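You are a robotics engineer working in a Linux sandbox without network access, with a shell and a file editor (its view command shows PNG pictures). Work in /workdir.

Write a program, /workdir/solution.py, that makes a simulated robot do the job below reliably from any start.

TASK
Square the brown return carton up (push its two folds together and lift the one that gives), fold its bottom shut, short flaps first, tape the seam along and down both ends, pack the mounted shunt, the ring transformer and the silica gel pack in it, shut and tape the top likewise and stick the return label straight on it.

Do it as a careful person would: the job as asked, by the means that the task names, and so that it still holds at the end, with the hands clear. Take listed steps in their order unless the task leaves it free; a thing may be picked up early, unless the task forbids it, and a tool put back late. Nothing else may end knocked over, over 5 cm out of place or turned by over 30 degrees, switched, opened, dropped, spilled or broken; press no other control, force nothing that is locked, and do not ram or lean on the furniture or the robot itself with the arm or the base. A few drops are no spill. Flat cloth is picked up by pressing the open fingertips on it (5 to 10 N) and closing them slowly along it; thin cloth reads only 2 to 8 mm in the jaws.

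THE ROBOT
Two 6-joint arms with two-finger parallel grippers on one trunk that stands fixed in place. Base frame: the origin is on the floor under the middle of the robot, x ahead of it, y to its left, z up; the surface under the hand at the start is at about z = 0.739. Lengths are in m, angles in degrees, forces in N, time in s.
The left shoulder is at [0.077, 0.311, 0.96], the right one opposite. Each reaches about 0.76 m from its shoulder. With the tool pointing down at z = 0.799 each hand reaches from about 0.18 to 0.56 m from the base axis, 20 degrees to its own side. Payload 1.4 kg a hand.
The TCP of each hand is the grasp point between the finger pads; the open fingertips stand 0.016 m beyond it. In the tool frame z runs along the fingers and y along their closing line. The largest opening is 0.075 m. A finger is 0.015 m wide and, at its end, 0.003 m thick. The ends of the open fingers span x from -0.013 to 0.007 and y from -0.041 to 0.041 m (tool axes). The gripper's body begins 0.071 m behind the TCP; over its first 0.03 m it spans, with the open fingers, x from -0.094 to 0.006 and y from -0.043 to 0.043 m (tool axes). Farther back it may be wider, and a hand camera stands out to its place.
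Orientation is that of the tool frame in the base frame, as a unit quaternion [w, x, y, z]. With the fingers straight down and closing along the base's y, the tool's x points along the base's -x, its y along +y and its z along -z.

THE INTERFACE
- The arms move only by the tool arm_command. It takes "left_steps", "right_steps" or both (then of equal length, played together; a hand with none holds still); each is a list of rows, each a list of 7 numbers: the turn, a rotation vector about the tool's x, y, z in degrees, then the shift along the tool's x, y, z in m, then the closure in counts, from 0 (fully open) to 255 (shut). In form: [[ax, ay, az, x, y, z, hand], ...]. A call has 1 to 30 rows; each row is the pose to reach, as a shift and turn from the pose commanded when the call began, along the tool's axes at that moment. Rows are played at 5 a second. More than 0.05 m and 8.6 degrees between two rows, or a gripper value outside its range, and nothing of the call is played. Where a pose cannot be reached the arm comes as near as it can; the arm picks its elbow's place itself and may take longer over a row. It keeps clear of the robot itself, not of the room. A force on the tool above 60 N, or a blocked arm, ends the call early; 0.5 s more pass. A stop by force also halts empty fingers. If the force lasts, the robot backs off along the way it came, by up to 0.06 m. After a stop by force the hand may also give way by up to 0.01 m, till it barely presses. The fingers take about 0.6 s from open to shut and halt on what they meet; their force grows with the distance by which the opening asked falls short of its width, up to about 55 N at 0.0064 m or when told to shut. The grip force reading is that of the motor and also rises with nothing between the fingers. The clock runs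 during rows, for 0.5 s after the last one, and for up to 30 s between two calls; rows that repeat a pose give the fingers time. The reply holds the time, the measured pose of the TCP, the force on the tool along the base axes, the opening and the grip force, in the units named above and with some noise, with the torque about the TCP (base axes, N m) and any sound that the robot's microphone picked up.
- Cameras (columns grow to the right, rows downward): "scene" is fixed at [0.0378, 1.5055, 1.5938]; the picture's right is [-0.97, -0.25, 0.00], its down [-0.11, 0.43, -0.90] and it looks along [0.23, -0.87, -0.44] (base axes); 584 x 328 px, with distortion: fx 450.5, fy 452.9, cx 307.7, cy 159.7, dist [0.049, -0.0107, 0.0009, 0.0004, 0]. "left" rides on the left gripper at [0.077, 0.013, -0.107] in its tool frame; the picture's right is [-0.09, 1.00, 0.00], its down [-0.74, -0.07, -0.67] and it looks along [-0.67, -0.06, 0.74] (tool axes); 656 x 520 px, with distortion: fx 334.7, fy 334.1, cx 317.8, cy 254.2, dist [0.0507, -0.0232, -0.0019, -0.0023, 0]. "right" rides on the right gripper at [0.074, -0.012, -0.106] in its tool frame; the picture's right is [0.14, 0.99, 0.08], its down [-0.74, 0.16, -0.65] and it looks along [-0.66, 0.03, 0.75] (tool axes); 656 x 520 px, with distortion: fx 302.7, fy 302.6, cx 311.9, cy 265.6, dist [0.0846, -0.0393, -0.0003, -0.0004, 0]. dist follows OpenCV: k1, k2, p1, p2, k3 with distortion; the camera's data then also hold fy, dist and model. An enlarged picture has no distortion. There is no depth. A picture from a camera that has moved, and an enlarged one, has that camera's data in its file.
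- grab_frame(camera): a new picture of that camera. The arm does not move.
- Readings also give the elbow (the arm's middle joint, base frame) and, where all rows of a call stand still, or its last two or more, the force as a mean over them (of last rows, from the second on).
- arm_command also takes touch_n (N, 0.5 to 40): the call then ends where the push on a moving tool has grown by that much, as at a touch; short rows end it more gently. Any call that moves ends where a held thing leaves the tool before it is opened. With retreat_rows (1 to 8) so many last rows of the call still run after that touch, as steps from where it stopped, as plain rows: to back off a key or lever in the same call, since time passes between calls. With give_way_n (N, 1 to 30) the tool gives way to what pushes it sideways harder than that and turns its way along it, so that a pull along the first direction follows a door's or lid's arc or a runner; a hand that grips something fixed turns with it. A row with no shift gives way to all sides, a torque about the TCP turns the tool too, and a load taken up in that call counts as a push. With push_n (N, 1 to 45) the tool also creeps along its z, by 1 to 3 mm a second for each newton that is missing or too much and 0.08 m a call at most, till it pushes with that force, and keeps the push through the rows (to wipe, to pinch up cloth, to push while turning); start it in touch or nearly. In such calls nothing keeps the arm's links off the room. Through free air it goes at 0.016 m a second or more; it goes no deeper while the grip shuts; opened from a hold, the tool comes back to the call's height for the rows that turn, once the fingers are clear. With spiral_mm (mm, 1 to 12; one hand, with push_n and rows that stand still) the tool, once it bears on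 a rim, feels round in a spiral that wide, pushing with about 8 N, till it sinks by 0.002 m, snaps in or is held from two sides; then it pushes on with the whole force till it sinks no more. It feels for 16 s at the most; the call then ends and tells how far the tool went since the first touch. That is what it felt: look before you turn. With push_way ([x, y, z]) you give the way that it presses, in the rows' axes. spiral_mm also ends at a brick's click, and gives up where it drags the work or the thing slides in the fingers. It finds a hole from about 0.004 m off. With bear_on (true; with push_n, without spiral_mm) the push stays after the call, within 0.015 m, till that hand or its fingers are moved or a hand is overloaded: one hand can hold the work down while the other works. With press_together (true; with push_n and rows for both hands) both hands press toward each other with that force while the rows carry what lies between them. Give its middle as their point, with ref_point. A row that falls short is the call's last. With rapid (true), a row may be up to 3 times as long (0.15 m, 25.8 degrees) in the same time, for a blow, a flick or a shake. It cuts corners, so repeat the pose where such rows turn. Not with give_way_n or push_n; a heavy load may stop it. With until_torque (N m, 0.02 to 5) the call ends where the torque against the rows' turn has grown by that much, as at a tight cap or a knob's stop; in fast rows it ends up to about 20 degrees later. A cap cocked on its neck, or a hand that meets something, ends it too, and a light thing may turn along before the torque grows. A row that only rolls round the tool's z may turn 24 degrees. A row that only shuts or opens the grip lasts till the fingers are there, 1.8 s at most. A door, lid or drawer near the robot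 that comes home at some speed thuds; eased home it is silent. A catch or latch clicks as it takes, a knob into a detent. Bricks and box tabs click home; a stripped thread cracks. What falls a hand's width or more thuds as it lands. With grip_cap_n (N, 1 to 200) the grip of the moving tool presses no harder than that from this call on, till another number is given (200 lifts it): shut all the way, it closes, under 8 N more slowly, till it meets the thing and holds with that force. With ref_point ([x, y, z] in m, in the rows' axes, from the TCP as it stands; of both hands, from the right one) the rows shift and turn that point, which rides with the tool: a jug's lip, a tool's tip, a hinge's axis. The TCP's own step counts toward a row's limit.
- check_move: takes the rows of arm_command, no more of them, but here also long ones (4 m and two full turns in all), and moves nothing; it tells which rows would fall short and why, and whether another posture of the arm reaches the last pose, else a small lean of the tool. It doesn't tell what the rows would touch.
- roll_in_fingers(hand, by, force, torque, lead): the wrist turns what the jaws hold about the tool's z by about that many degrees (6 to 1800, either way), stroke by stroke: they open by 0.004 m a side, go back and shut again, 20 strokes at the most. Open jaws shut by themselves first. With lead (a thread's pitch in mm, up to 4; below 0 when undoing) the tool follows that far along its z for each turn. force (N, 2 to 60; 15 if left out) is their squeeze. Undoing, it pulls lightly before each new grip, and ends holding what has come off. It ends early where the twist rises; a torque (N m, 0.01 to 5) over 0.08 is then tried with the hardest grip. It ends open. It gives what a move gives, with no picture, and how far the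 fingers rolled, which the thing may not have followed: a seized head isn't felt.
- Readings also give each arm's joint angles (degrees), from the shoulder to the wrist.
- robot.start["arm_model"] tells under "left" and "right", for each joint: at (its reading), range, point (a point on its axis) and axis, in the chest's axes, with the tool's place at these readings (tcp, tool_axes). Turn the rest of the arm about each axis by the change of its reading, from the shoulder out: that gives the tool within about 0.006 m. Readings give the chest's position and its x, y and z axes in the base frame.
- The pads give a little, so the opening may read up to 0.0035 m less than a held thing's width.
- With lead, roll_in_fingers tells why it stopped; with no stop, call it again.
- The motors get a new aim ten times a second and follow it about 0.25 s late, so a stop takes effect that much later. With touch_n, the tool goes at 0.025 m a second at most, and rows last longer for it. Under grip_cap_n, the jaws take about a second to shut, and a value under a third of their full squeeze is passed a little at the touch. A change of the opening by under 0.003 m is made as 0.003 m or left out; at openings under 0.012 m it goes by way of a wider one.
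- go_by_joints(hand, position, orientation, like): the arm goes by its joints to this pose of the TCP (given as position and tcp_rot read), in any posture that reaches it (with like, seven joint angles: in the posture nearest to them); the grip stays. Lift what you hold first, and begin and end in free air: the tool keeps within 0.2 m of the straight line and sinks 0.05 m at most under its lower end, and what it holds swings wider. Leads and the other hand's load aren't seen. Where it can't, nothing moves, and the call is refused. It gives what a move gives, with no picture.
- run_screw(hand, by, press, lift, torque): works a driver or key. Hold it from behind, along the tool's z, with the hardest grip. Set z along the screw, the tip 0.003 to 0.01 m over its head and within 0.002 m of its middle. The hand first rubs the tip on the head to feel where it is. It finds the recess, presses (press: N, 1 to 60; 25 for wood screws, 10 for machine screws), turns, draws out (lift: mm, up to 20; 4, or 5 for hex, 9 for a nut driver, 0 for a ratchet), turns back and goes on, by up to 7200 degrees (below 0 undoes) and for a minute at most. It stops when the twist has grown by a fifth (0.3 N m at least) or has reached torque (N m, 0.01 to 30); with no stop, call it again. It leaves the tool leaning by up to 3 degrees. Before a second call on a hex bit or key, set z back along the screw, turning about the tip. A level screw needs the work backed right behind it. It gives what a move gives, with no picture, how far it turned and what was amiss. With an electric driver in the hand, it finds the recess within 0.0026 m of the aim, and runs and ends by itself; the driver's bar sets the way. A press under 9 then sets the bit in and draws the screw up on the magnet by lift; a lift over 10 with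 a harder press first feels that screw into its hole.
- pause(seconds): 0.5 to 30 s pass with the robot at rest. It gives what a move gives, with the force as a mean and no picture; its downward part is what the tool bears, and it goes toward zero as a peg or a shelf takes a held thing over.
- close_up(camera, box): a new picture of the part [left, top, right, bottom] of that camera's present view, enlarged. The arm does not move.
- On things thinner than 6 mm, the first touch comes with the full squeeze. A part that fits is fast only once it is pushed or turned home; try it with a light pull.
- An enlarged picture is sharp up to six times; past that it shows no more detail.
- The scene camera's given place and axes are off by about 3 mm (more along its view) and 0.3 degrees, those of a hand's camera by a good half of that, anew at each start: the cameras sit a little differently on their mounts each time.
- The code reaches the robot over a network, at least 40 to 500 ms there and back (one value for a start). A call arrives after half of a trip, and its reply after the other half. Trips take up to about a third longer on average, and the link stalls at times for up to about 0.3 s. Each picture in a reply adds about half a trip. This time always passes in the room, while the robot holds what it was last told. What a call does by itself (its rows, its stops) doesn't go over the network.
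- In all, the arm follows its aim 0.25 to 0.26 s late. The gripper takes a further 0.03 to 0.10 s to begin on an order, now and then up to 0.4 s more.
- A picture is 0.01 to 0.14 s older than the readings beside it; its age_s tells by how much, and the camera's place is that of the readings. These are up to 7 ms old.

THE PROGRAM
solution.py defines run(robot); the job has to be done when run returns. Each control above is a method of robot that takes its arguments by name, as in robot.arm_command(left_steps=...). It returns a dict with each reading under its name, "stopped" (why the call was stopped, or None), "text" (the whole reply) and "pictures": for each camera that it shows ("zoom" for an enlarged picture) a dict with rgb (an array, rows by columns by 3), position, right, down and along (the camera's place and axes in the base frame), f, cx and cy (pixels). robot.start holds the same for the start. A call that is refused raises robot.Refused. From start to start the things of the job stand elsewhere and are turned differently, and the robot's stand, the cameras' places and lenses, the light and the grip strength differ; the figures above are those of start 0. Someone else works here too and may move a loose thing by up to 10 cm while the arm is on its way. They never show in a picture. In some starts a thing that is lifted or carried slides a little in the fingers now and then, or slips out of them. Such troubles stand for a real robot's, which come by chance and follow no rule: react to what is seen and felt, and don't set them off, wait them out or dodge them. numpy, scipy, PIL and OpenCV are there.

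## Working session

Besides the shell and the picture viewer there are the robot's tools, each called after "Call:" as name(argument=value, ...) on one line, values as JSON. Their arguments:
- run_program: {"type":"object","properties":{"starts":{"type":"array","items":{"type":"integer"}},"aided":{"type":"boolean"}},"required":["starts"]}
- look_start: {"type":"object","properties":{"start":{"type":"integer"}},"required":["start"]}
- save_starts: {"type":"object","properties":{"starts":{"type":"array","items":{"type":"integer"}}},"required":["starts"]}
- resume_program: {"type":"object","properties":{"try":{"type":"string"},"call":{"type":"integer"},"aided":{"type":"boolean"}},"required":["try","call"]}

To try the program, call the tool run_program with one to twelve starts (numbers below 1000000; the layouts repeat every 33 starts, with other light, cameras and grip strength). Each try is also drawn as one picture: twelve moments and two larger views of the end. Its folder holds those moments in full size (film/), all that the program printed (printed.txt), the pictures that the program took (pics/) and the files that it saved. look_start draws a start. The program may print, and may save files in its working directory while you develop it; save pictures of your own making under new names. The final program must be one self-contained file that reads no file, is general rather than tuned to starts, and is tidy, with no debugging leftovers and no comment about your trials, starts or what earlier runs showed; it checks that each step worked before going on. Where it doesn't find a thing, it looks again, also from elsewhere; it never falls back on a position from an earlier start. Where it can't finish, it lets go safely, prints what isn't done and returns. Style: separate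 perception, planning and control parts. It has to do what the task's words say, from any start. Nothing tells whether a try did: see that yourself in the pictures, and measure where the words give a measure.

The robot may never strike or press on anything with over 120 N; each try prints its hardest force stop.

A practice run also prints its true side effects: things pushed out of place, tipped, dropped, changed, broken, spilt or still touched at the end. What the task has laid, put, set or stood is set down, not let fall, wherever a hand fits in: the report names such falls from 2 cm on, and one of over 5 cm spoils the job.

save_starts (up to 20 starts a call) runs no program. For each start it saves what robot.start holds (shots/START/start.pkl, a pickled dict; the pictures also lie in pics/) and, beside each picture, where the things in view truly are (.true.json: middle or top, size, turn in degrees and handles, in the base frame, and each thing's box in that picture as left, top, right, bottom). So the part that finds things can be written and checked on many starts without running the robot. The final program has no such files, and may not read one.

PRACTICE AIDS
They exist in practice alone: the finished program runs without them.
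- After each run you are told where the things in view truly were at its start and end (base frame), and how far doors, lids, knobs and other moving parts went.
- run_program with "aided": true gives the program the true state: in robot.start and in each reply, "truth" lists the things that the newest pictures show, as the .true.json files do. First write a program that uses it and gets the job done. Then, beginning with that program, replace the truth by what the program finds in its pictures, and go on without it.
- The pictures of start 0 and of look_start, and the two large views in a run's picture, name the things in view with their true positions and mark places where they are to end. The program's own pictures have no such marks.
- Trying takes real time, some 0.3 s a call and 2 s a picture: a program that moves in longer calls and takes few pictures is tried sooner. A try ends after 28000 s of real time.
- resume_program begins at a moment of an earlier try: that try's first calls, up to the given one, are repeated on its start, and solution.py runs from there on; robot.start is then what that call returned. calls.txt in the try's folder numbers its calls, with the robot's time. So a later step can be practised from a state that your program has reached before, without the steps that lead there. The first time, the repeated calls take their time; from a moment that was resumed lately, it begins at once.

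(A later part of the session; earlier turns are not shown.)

```bash
cd /workdir && cat src/f_control.py src/g_job.py dev/build.sh dev/b.sh dev/tail.py dev/e1.py dev/dry.py dev/d.py
```

```text
# ======================================================================== control: soft arms in true coordinates

JOINT_BIAS = np.array([0, .1, .14, 0, 0, 0])
OPEN, SHUT = 0, 255


def friction_band(q):
    """Degrees by which each joint trails its command; friction grows with the weight that a joint bears."""
    reach = 0.26 * (sind(q[1]) + cosd(q[1] + q[2] - 104)) + 0.1 * sind(q[1] + q[2] + q[3])
    return np.array([.34, .55 + 1.4 * abs(reach), .74, .5 + .7 * abs(sind(q[1] + q[2] + q[3])), .68, .6])


def closure(opening):
    return int(np.clip(round(255 * (1 - opening / FULL_OPENING)), 0, 255))


class Step:
    """A tool pose to reach, with the closure and the force that the tool is to exert there (None: as before)."""

    def __init__(self, pose, grip=None, force=None):
        self.pose, self.grip, self.force = pose, grip, force


class Arm:
    """One arm's state: its readings, the pose it was told, and the true pose and force that this aims at."""

    def __init__(self, hand, model, reply):
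        self.hand, self.model, self.q, self.drag = hand, model, None, np.zeros(6)
        self.read(reply)
        self.told, self.aim, self.grip = read_pose(reply, hand), self.q, closure(self.opening)
        self.force, self.spring = np.zeros(3), np.zeros(6)
        self.bearing, self.adrift = False, True
        self.carry()

    def carry(self, balls=np.zeros((0, 4)), weight=0.0, middle=np.zeros(3), point=np.zeros(3)):
        """Note what the hand holds: its shape, weight and middle, and the point that it works with (tool frame)."""
        self.load_balls, self.weight, self.middle, self.point = balls, weight, middle, point

    def read(self, reply):
        pose = read_pose(reply, self.hand)
        before, self.q = self.q, inverse(self.hand, pose.p, pose.R)
        if before is not None:
            self.drag = np.where(np.abs(self.q - before) > 0.3, np.sign(self.q - before), self.drag)
        self.opening, self.felt = reply[self.hand + '_grip_width'], np.array(reply[self.hand + '_force'])

    @property
    def pose(self):
        return self.model.tool(self.q)

    @property
    def goal(self):
        return self.model.tool(self.aim)

    def told_joints(self):
        return inverse(self.hand, self.told.p, self.told.R)

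    def tool_balls(self):
        return np.vstack([gripper_balls(self.opening), self.load_balls])

    def balls(self):
        centres, radii = arm_balls(self.model, self.q[None], self.tool_balls())
        return centres[0], radii

    def twist(self, q, force, point):
        """How far the joints' springs are wound up by a force at a point of the tool."""
        p, R, points, axes = self.model.chain(q)
        torque = (np.cross((p + R @ point)[..., None, :] - points, force[..., None, :]) * axes).sum(-1)
        return np.degrees(torque / JOINT_STIFFNESS)

    def exerted(self):
        """The force that the joints' springs put on the working point."""
        per_newton = self.twist(np.tile(self.q, (3, 1)), np.eye(3), self.point).T
        wound = self.told_joints() - self.q + JOINT_BIAS - self.twist(self.q, self.weight * Z, self.middle)
        band = friction_band(self.q)
        return np.linalg.lstsq(per_newton / band[:, None], wound / band - self.drag, rcond=None)[0]

    def sample(self, steps, counts):
        """Joint angles, closures and forces of the rows that lead through these steps."""
        poses, grips, forces, pose, grip, force = [], [], [], self.goal, self.grip, self.force
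        for step, count in zip(steps, counts):
            grip = grip if step.grip is None else step.grip
            new_force = force if step.force is None else np.asarray(step.force, float)
            for share in np.arange(1, count + 1) / count:
                poses.append(pose.towards(step.pose, share))
                grips.append(grip)
                forces.append(force + share * (new_force - force))
            pose, force = step.pose, new_force
        q = self.model.joints(poses)
        if np.any((q < JOINT_LOW) | (q > JOINT_HIGH)):
            raise Failure('a pose is out of the %s arm\'s reach' % self.hand)
        return q, grips, np.array(forces)

    def lead(self, q, forces):
        """Joint angles to ask for, so that the arm gets to q against its friction and exerts these forces."""
        springs = self.twist(q, forces, self.point) + self.twist(q, self.weight * Z, self.middle)
        at = self.aim if self.bearing else self.q
        slack = np.clip(self.told_joints() - self.spring - at + JOINT_BIAS, -friction_band(at), friction_band(at))
        asked = []
        for target in q:
            moves = np.abs(target - at) > 0.12
            slack = np.where(moves, friction_band(target) * np.sign(target - at), 0.75 * slack)
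            at = np.where(moves, target, at)
            asked.append(at + slack - JOINT_BIAS)
        return np.clip(asked + springs, JOINT_LOW + 0.3, JOINT_HIGH - 0.3), springs


class Control:
    """Moves the arms and takes pictures."""

    def __init__(self, robot):
        self.robot, self.calibration = robot, Calibration(robot.start)
        self.arms = {h: Arm(h, self.calibration.arms[h], robot.start) for h in HANDS}
        self.hues = {}

    def __getitem__(self, hand):
        return self.arms[hand]

    def _take(self, reply):
        for arm in self.arms.values():
            arm.read(reply)
        return reply

    def _rows(self, asked, grips):
        """Tool poses for these joint angles, with more rows put in where a step would be too long."""
        rows, last = {h: [] for h in asked}, {h: self[h].told for h in asked}
        poses = {h: [Pose(p, R) for p, R in zip(*forward(h, q)[:2])] for h, q in asked.items()}
        for k in range(len(next(iter(asked.values())))):
            parts = 1 + int(max(max(norm(poses[h][k].p - last[h].p) / 0.048, last[h].angle_to(poses[h][k]) / 8.3)
                                for h in asked))
            for h in asked:
                rows[h] += [(last[h].towards(poses[h][k], (j + 1) / parts), grips[h][k], k) for j in range(parts)]
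                last[h] = poses[h][k]
        return rows

    def _play(self, plans, hold=1, **options):
        """Play rows of (joint angles, closures, forces) for one or both hands. Tells whether they ran to the end."""
        asked, springs, grips = {}, {}, {}
        for h, (q, grip, force) in plans.items():
            asked[h], springs[h] = self[h].lead(q, force)
            grips[h] = grip
        rows = {h: r + r[-1:] * hold for h, r in self._rows(asked, grips).items()}
        for first in range(0, len(next(iter(rows.values()))), 30):
            part = {h: r[first:first + 30] for h, r in rows.items()}
            steps = {h + '_steps': [[*map(float, turn_vector(self[h].told.R.T @ pose.R)),
                                     *map(float, self[h].told.local(pose.p)), int(grip)] for pose, grip, _ in r]
                     for h, r in part.items()}
            reply = self._take(self.robot.arm_command(**steps, **options))
            for h, r in part.items():
                arm = self[h]
                pose, arm.grip, k = self._stop_place(arm, r, reply) if reply['stopped'] else r[-1]
                arm.told, arm.aim, arm.force, arm.spring = pose, plans[h][0][k], plans[h][2][k], springs[h][k]
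                if reply['stopped']:
                    arm.aim, arm.force, arm.spring, arm.adrift = arm.q, np.zeros(3), np.zeros(6), True
            if reply['stopped']:
                return False
        return True

    @staticmethod
    def _stop_place(arm, rows, reply):
        """After a stop the robot keeps the point of the rows' line that is nearest to where the tool is."""
        found = re.search(r'row (\d+)', reply['stopped'])
        played = rows[:int(found.group(1))] if found else rows
        at, options = read_pose(reply, arm.hand).p, []
        for before, (pose, grip, k) in zip([arm.told] + [row[0] for row in played], played):
            line = pose.p - before.p
            share = np.clip((at - before.p) @ line / (line @ line + 1e-12), 0, 1)
            options.append((before.towards(pose, share), grip, k))
        return min(options[::-1], key=lambda option: norm(option[0].p - at))

    def move(self, ways, pace=0.015, hold=1, **options):
        """Move in straight lines, `pace` metres a row. `ways` gives each hand equally many poses or steps."""
        ways = {h: [s if isinstance(s, Step) else Step(s) for s in way] for h, way in ways.items()}
        counts = []
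        for h, way in ways.items():
            poses = [self[h].goal] + [s.pose for s in way]
            forces = list(itertools.accumulate([s.force for s in way], lambda a, b: a if b is None else b,
                                               initial=self[h].force))
            counts.append([max(norm(b.p - a.p) / pace, a.angle_to(b) / min(6, 300 * pace), norm(np.subtract(g, f)) / 2, 1)
                           for a, b, f, g in zip(poses, poses[1:], forces, forces[1:])])
        counts = np.ceil(np.max(counts, 0) - 1e-6).astype(int)
        return self._play({h: self[h].sample(way, counts) for h, way in ways.items()}, hold, **options)

    def go(self, hand, *way, **options):
        return self.move({hand: way}, **options)

    def settle(self, hand, pose=None, within=0.0015, tries=3):
        """Go to a pose in free air and correct what is left."""
        pose = pose or self[hand].goal
        for _ in range(tries):
            if norm(self[hand].pose.p - pose.p) < within and norm(self[hand].goal.p - pose.p) < within:
                break
            self.go(hand, pose, pace=0.006)

    def touch(self, hand, way, distance, force=3.0):
        """Move along a direction until the tool meets something. Tells whether it did."""
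        start = self[hand].goal
        self.go(hand, start + 0.005 * way, pace=0.003, hold=0)
        return not self.go(hand, start + distance * way, pace=0.004, hold=0, touch_n=force)

    def follow(self, hand, way):
        """Go along a way given by joint angles."""
        rows = []
        for a, b in zip(way, way[1:]):
            line = forward(hand, np.linspace(a, b, 9))
            length = norm(np.diff(line[0], axis=0)).sum()
            count = int(max(length / 0.036, norm(b - a) / 7.5)) + 1
            rows += list(np.linspace(a, b, count + 1)[1:])
        before = rows[-2] if len(rows) > 1 else way[0]
        rows[-1:] = [before + share * (rows[-1] - before) for share in (0.55, 0.87, 1)]
        arm = self[hand]
        arm.bearing = False
        if not self._play({hand: (np.array(rows), [arm.grip] * len(rows), np.tile(arm.force, (len(rows), 1)))}):
            raise Failure('the %s arm met something on its way' % hand)
        if arm.adrift:
            self.anchor(hand)

    def anchor(self, hand):
        """Make the commanded pose exactly known again, in free air."""
        arm = self[hand]
        x, y, z, w = (float(c) for c in Rotation.from_matrix(arm.told.R).as_quat())
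        self._take(self.robot.go_by_joints(hand=hand, position=[float(c) for c in arm.told.p], orientation=[w, x, y, z]))
        arm.adrift = False

    def grip(self, hand, value, **options):
        arm = self[hand]
        arm.grip = value
        self._take(self.robot.arm_command(**{hand + '_steps': [[0.0] * 6 + [int(value)]] * 3}, **options))
        return arm.opening

    def pause(self, seconds=0.5):
        self._take(self.robot.pause(seconds=seconds))

    def look(self, camera, box=None):
        """A new picture, or an enlarged part of one, with the robot's own parts marked as hidden."""
        if box is None:
            picture = self.robot.grab_frame(camera=camera)['pictures'][camera]
        else:
            picture = self.robot.close_up(camera=camera, box=[int(c) for c in box])['pictures']['zoom']
        return self.view(camera, picture, box is not None)

    def view(self, camera, picture, enlarged=False):
        joints, given = None, camera_pose(picture)
        if camera == 'scene':
            pose = self.calibration.camera(camera) * self.calibration.scene_given.inverse() * given
        else:
            arm = self[camera]
            tool = read_pose_of(arm) if enlarged else given * arm.model.mount.inverse()
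            joints = inverse(camera, tool.p, tool.R)
            pose = self.calibration.camera(camera, joints) * (tool * arm.model.mount).inverse() * given
        view = View(camera, picture, pose, joints)
        for hand, arm in self.arms.items():
            if hand == camera:
                for hull in gripper_hulls(arm.opening):
                    view.hide(arm.model.tool(joints)(hull))
            else:
                view.hide_balls(*arm.balls())
        view.balance(*self.hues.get(camera, ()))
        return view


def read_pose_of(arm):
    return Pose(*forward(arm.hand, arm.q)[:2])


# ======================================================================== the job

DOWN = frame(-Z, x=-X)


class Workcell:
    """The robot, with what it knows of the things around it."""

    def __init__(self, robot):
        self.bot = Control(robot)
        self.table = 0.74
        self.things = {'beyond reach': Boxes.between([.68, -1, .7], [1.2, 1, 1.03])}
        self.carton = None

    def space(self, hand, ignore=(), opening=None, alone=False):
        arm = self.bot[hand]
        obstacles = sum((b for name, b in self.things.items() if name not in ignore), Boxes())
        if 'table' not in ignore:
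            obstacles += Boxes.between([-1, -2, 0], [2, 2, self.table])
        balls = arm.tool_balls() if opening is None else np.vstack([gripper_balls(opening), arm.load_balls])
        return Space(arm.model, balls, obstacles, None if alone else self.bot[OTHER[hand]].balls())

    def travel(self, hand, pose, ignore=()):
        """Take the tool to a pose by a free way."""
        arm = self.bot[hand]
        goal = arm.model.joints([pose])[0]
        if joint_margin(goal) < -6:
            raise Failure('a pose is out of the %s arm\'s reach' % hand)
        self.bot.follow(hand, self.space(hand, ignore).find_way(arm.q, goal))

    def rest(self, hand):
        self.travel(hand, Pose([0.26, 0.42 * SIDE[hand], 1.0], rot(Z, 20 * SIDE[hand]) @ DOWN))

    def outlooks(self, hand, target, distances, lowest=35, count=1500, margin=0.04, tilt=14):
        """Tool poses, and their joint angles, from which this hand's camera has a point in its free view."""
        rng, arm, poses = np.random.default_rng(1), self.bot[hand], []
        to_tool = arm.model.mount.inverse()
        for _ in range(count):
            way = rot(Z, rng.uniform(0, 360)) @ rot(Y, -rng.uniform(lowest, 90)) @ X
            axes = frame(-way, x=rng.normal(size=3)) @ rot(X, -float(tilt))
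            poses.append(Pose(target + rng.uniform(*distances) * way, axes) * to_tool)
        q = arm.model.joints(poses)
        good = np.flatnonzero(joint_margin(q) > 6)
        good = good[self.space(hand).clearance(q[good]) > margin]
        return [poses[k] for k in good], q[good]

    def calibrate(self, views=7):
        """Find the arms' and cameras' errors from pictures of the flat carton in many postures."""
        calibration = self.bot.calibration
        for hand in HANDS:
            self.rest(OTHER[hand])
            self.bot.grip(hand, SHUT)
            poses, q = self.outlooks(hand, self.carton([0.075, 0, 0.01]), (0.3, 0.4))
            chosen = [int(np.argmin(norm(q - self.bot[hand].q)))]
            while len(chosen) < views:
                chosen.append(int(np.argmax(norm((q[:, None] - q[chosen]) * [2, 1.5, 1.5, 1, 1, .6]).min(1))))
            for n in range(views):
                k = min(chosen, key=lambda k: norm(q[k] - self.bot[hand].q))
                chosen.remove(k)
                self.travel(hand, self.bot[hand].model.tool(q[k]))
                view = self.bot.look(hand)
                wide = not any(s[0] == hand for s in calibration.sightings)
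                spread, reaches = ([.01] * 3 + [3.5] * 3, (60, 15, 4)) if wide else ([.008] * 3 + [2] * 3, (35, 10, 4))
                if calibration.sight(view, self.carton, spread, reaches):
                    self.carton, misfit = calibration.solve(self.carton)
                    self.bot.hues.setdefault(hand, (view.grey, view.tint))
                    print('CAL', hand, np.round(misfit, 1), self.carton.p)
        self.table = self.carton.p[2] - CARD / 2


#!/bin/bash
cd /workdir; cat src/*.py > solution.py; for f in "$@"; do cat $f >> solution.py; done; python3 -m py_compile solution.py && echo built
#!/bin/bash
cd /workdir; dev/build.sh dev/hooks.py dev/e1.py dev/tail.py >/dev/null && python3 dev/dry.py $1

_run=run
def run(robot):
    import traceback
    try: _run(robot)
    except Exception as e:
        if os.getcwd()=='/tmp/dry': raise
        print('ERROR',repr(e),[(f.name,f.lineno) for f in traceback.extract_tb(e.__traceback__)][1:7])
def run(robot):
    job=resume(robot,'047_start9/end'); b=job.bot; state(job); W=work_frame(job); spy=b.robot; h='right'; a=b[h]
    job.things['wall']=Boxes.between([-1,-1,0],[1,-.59,2])
    job.things.pop('feeder'); L=job.gauge*Pose([.583,-.429,.821],rot(Z,-127.))
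    cam_at(job,'left',np.array([.9,-.015,.878]),[-1,.3,.45],.55); spy.grab_frame(camera='left')
    cam_at(job,'left',L.p+Z*.03,[0,1,.3],.55)
    def show(t,at,r=.13,cam='left'):
        state(job,t,at=at,r=r,cam=cam,brief=1); T=spy.fresh.get('return label',{}); print(); print({k:v for k,v in T.items() if k not in('name','box')},spy.heard); spy.heard=[]; rep(job,h)
    el,az,sg=grid((10,15,20,25,30),(0,),(0,180)); G=L*Pose([0,-.043,0],rot(Z,az)@rot(X,-el)@frame(Y,y=Z)@rot(Z,sg))*Pose(-TIP)
    o=Options(a,Pose.row([G*Pose(-.04*Z),G,G+Z*.1]),room(job,('label feeder',)),job.things['label feeder'],el/50+abs(az)/50,.03); k=o.index[0]; print('DBG',el[k],az[k],sg[k],o.margins[0].round()); w=o.ways[0]
    b.grip(h,closure(.03)); job.travel(h,w[0]); b.go(h,w[1],pace=.008); b.settle(h); show('at',L.p); print(b.grip(h,SHUT)); show('pinched',L.p); job.LG=L.inverse()*w[1]
    for dz in(.02,.05,.09,.14):
        b.go(h,w[1]+Z*dz,pace=.006); show(str(dz),L.p+Z*dz/2,.15)
    finish(job)
# kinematic dry run of solution.py (checks reach and python errors only)
import sys,re,os,pickle,traceback,io,contextlib,numpy as np
src=open('/workdir/solution.py').read(); G={'__name__':'sol'}; exec(compile(src,'solution.py','exec'),G); Pose=G['Pose']; Rotation=G['Rotation']
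m=re.findall(r"resume\(robot,'(\d+_start(\d+)/\w+)'",src); n=int(m[-1][1]) if m else int(sys.argv[1])
os.makedirs('/tmp/dry',exist_ok=True); os.chdir('/tmp/dry')
class R:
    class Refused(Exception): pass
    def __init__(s):
        s.s0=pickle.load(open('/workdir/shots/%d/start.pkl'%(n%33),'rb')); s.start=s.s0; s.t=0
        s.p={h:G['read_pose'](s.s0,h) for h in G['HANDS']}; s.w={h:.075 for h in s.p}; s.truth=[t for f in __import__('glob').glob('/workdir/shots/%d/pics/*.true.json'%(n%33)) for t in __import__('json').load(open(f))['things']]
        if m:
            job=G['restore'](G['Spy'](s),'/workdir/runs/'+m[-1][0]+'.ckpt'); s.p={h:job.bot[h].told for h in s.p}; s.truth=list(job.bot.robot.truth.values()); s.w={h:job.bot[h].opening for h in s.p}
        s.start=s.reply(s.s0['pictures'])
    def reply(s,pics={},stopped=None):
        o={'stopped':stopped,'time':s.t,'text':'','pictures':{},'truth':s.truth}
        for h,p in s.p.items():
            q=Rotation.from_matrix(p.R).as_quat(); o.update({h+'_position':p.p,h+'_tcp_rot':q[[3,0,1,2]],h+'_force':[0,0,0],h+'_moment':[0,0,0],h+'_grip_width':s.w[h],h+'_grip_force':0})
        for c in pics:
            P=dict(s.s0['pictures'][c])
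            if c!='scene':
                T=s.p[c]*G['read_pose'](s.s0,c).inverse()*G['camera_pose'](P); P.update(position=T.p,right=T.R[:,0],down=T.R[:,1],along=T.R[:,2])
            o['pictures'][c]=P
        return o
    def arm_command(s,**k):
        for h in s.p:
            if h+'_steps' in k:
                rows=k[h+'_steps']; i=len(rows)*2//3 if 'touch_n' in k else len(rows)-1; r=rows[i]; s.p[h]=s.p[h]*Pose(r[3:6],G['turn_matrix'](r[:3])); s.w[h]=.075*(1-r[6]/255)
        s.t+=len(rows)*.2+.8; return s.reply(stopped='stopped in row %d as was asked'%(i+1) if 'touch_n' in k else None)
    def pause(s,seconds): return s.reply()
    def go_by_joints(s,**k): return s.reply()
    def check_move(s,**k): return s.reply()
    def grab_frame(s,camera): return s.reply([camera])
    def close_up(s,camera,box): o=s.reply([camera]); o['pictures']['zoom']=o['pictures'][camera]; return o
out=io.StringIO()
try:
    r=R()
    with contextlib.redirect_stdout(out): G['run'](r)
    end='DRY OK t=%.0f'%r.t
except Exception: end=''.join(l for l in traceback.format_exc().splitlines(True)[3:] if '~~' not in l and '^^' not in l)[-900:]
print('\n'.join(l[:170] for l in out.getvalue().splitlines() if l.startswith(('CHOOSE','DBG')))); print(end)
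import sys,glob,json,pickle,time
from PIL import Image
exec(''.join(open(f).read() for f in sorted(glob.glob('/workdir/src/*.py'))))
np.set_printoptions(precision=4,suppress=True,linewidth=170)
def load(f):
    c=json.load(open(f[:-4]+'.json')); c['rgb']=np.array(Image.open(f).convert('RGB')); return c
def view(f):
    c=load(f); return View('scene',c,camera_pose(c))
def save(im,f='/workdir/dev/m.png'): Image.fromarray(im).save(f)
def truth(n):
    T={}
    for f in glob.glob(f'/workdir/shots/{n}/pics/*.true.json'):
        d=json.load(open(f)); d=d.get('things',d) if isinstance(d,dict) else d
        for t in d: T[t['name'].replace('brown return carton ','')]=t
    return T
def mont(ims,cols,sc=1):
    ims=[cv2.resize(i,None,fx=sc,fy=sc,interpolation=cv2.INTER_AREA if sc<1 else cv2.INTER_CUBIC) for i in ims]
    h=max(i.shape[0] for i in ims);w=max(i.shape[1] for i in ims); M=np.zeros((-(-len(ims)//cols)*h,cols*w,3),np.uint8)
    for k,i in enumerate(ims): r,c=divmod(k,cols); M[r*h:r*h+i.shape[0],c*w:c*w+i.shape[1]]=i
    save(M)
exec(open('/workdir/dev/hooks.py').read())
class _R: start={}; Refused=Exception
def ckpt(p): return restore(Spy(_R()),'/workdir/runs/'+p+'.ckpt')
def getlog(p): return pickle.load(open('/workdir/runs/'+p+'/log.pkl','rb'))
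def ortho(v,z,x0=.1,x1=.95,y0=-.8,y1=.7,res=.004):
    xs=np.arange(x1,x0,-res); ys=np.arange(y1,y0,-res); P=vectors(xs[:,None],ys[None],z); px=v.project(P)
    return v.sample(v.rgb,px),v.sees(P),(lambda p:(int((y1-p[1])/res),int((x1-p[0])/res)))
def start_views(n):
    class R: start=pickle.load(open(f'/workdir/shots/{n}/start.pkl','rb'))
    b=Control(R); return b,{c:b.view(c,R.start['pictures'][c]) for c in('scene','left','right')}
def table_z(n): return min(t['foot_top_z'][0] for t in truth(n).values() if 'foot_top_z' in t)
```

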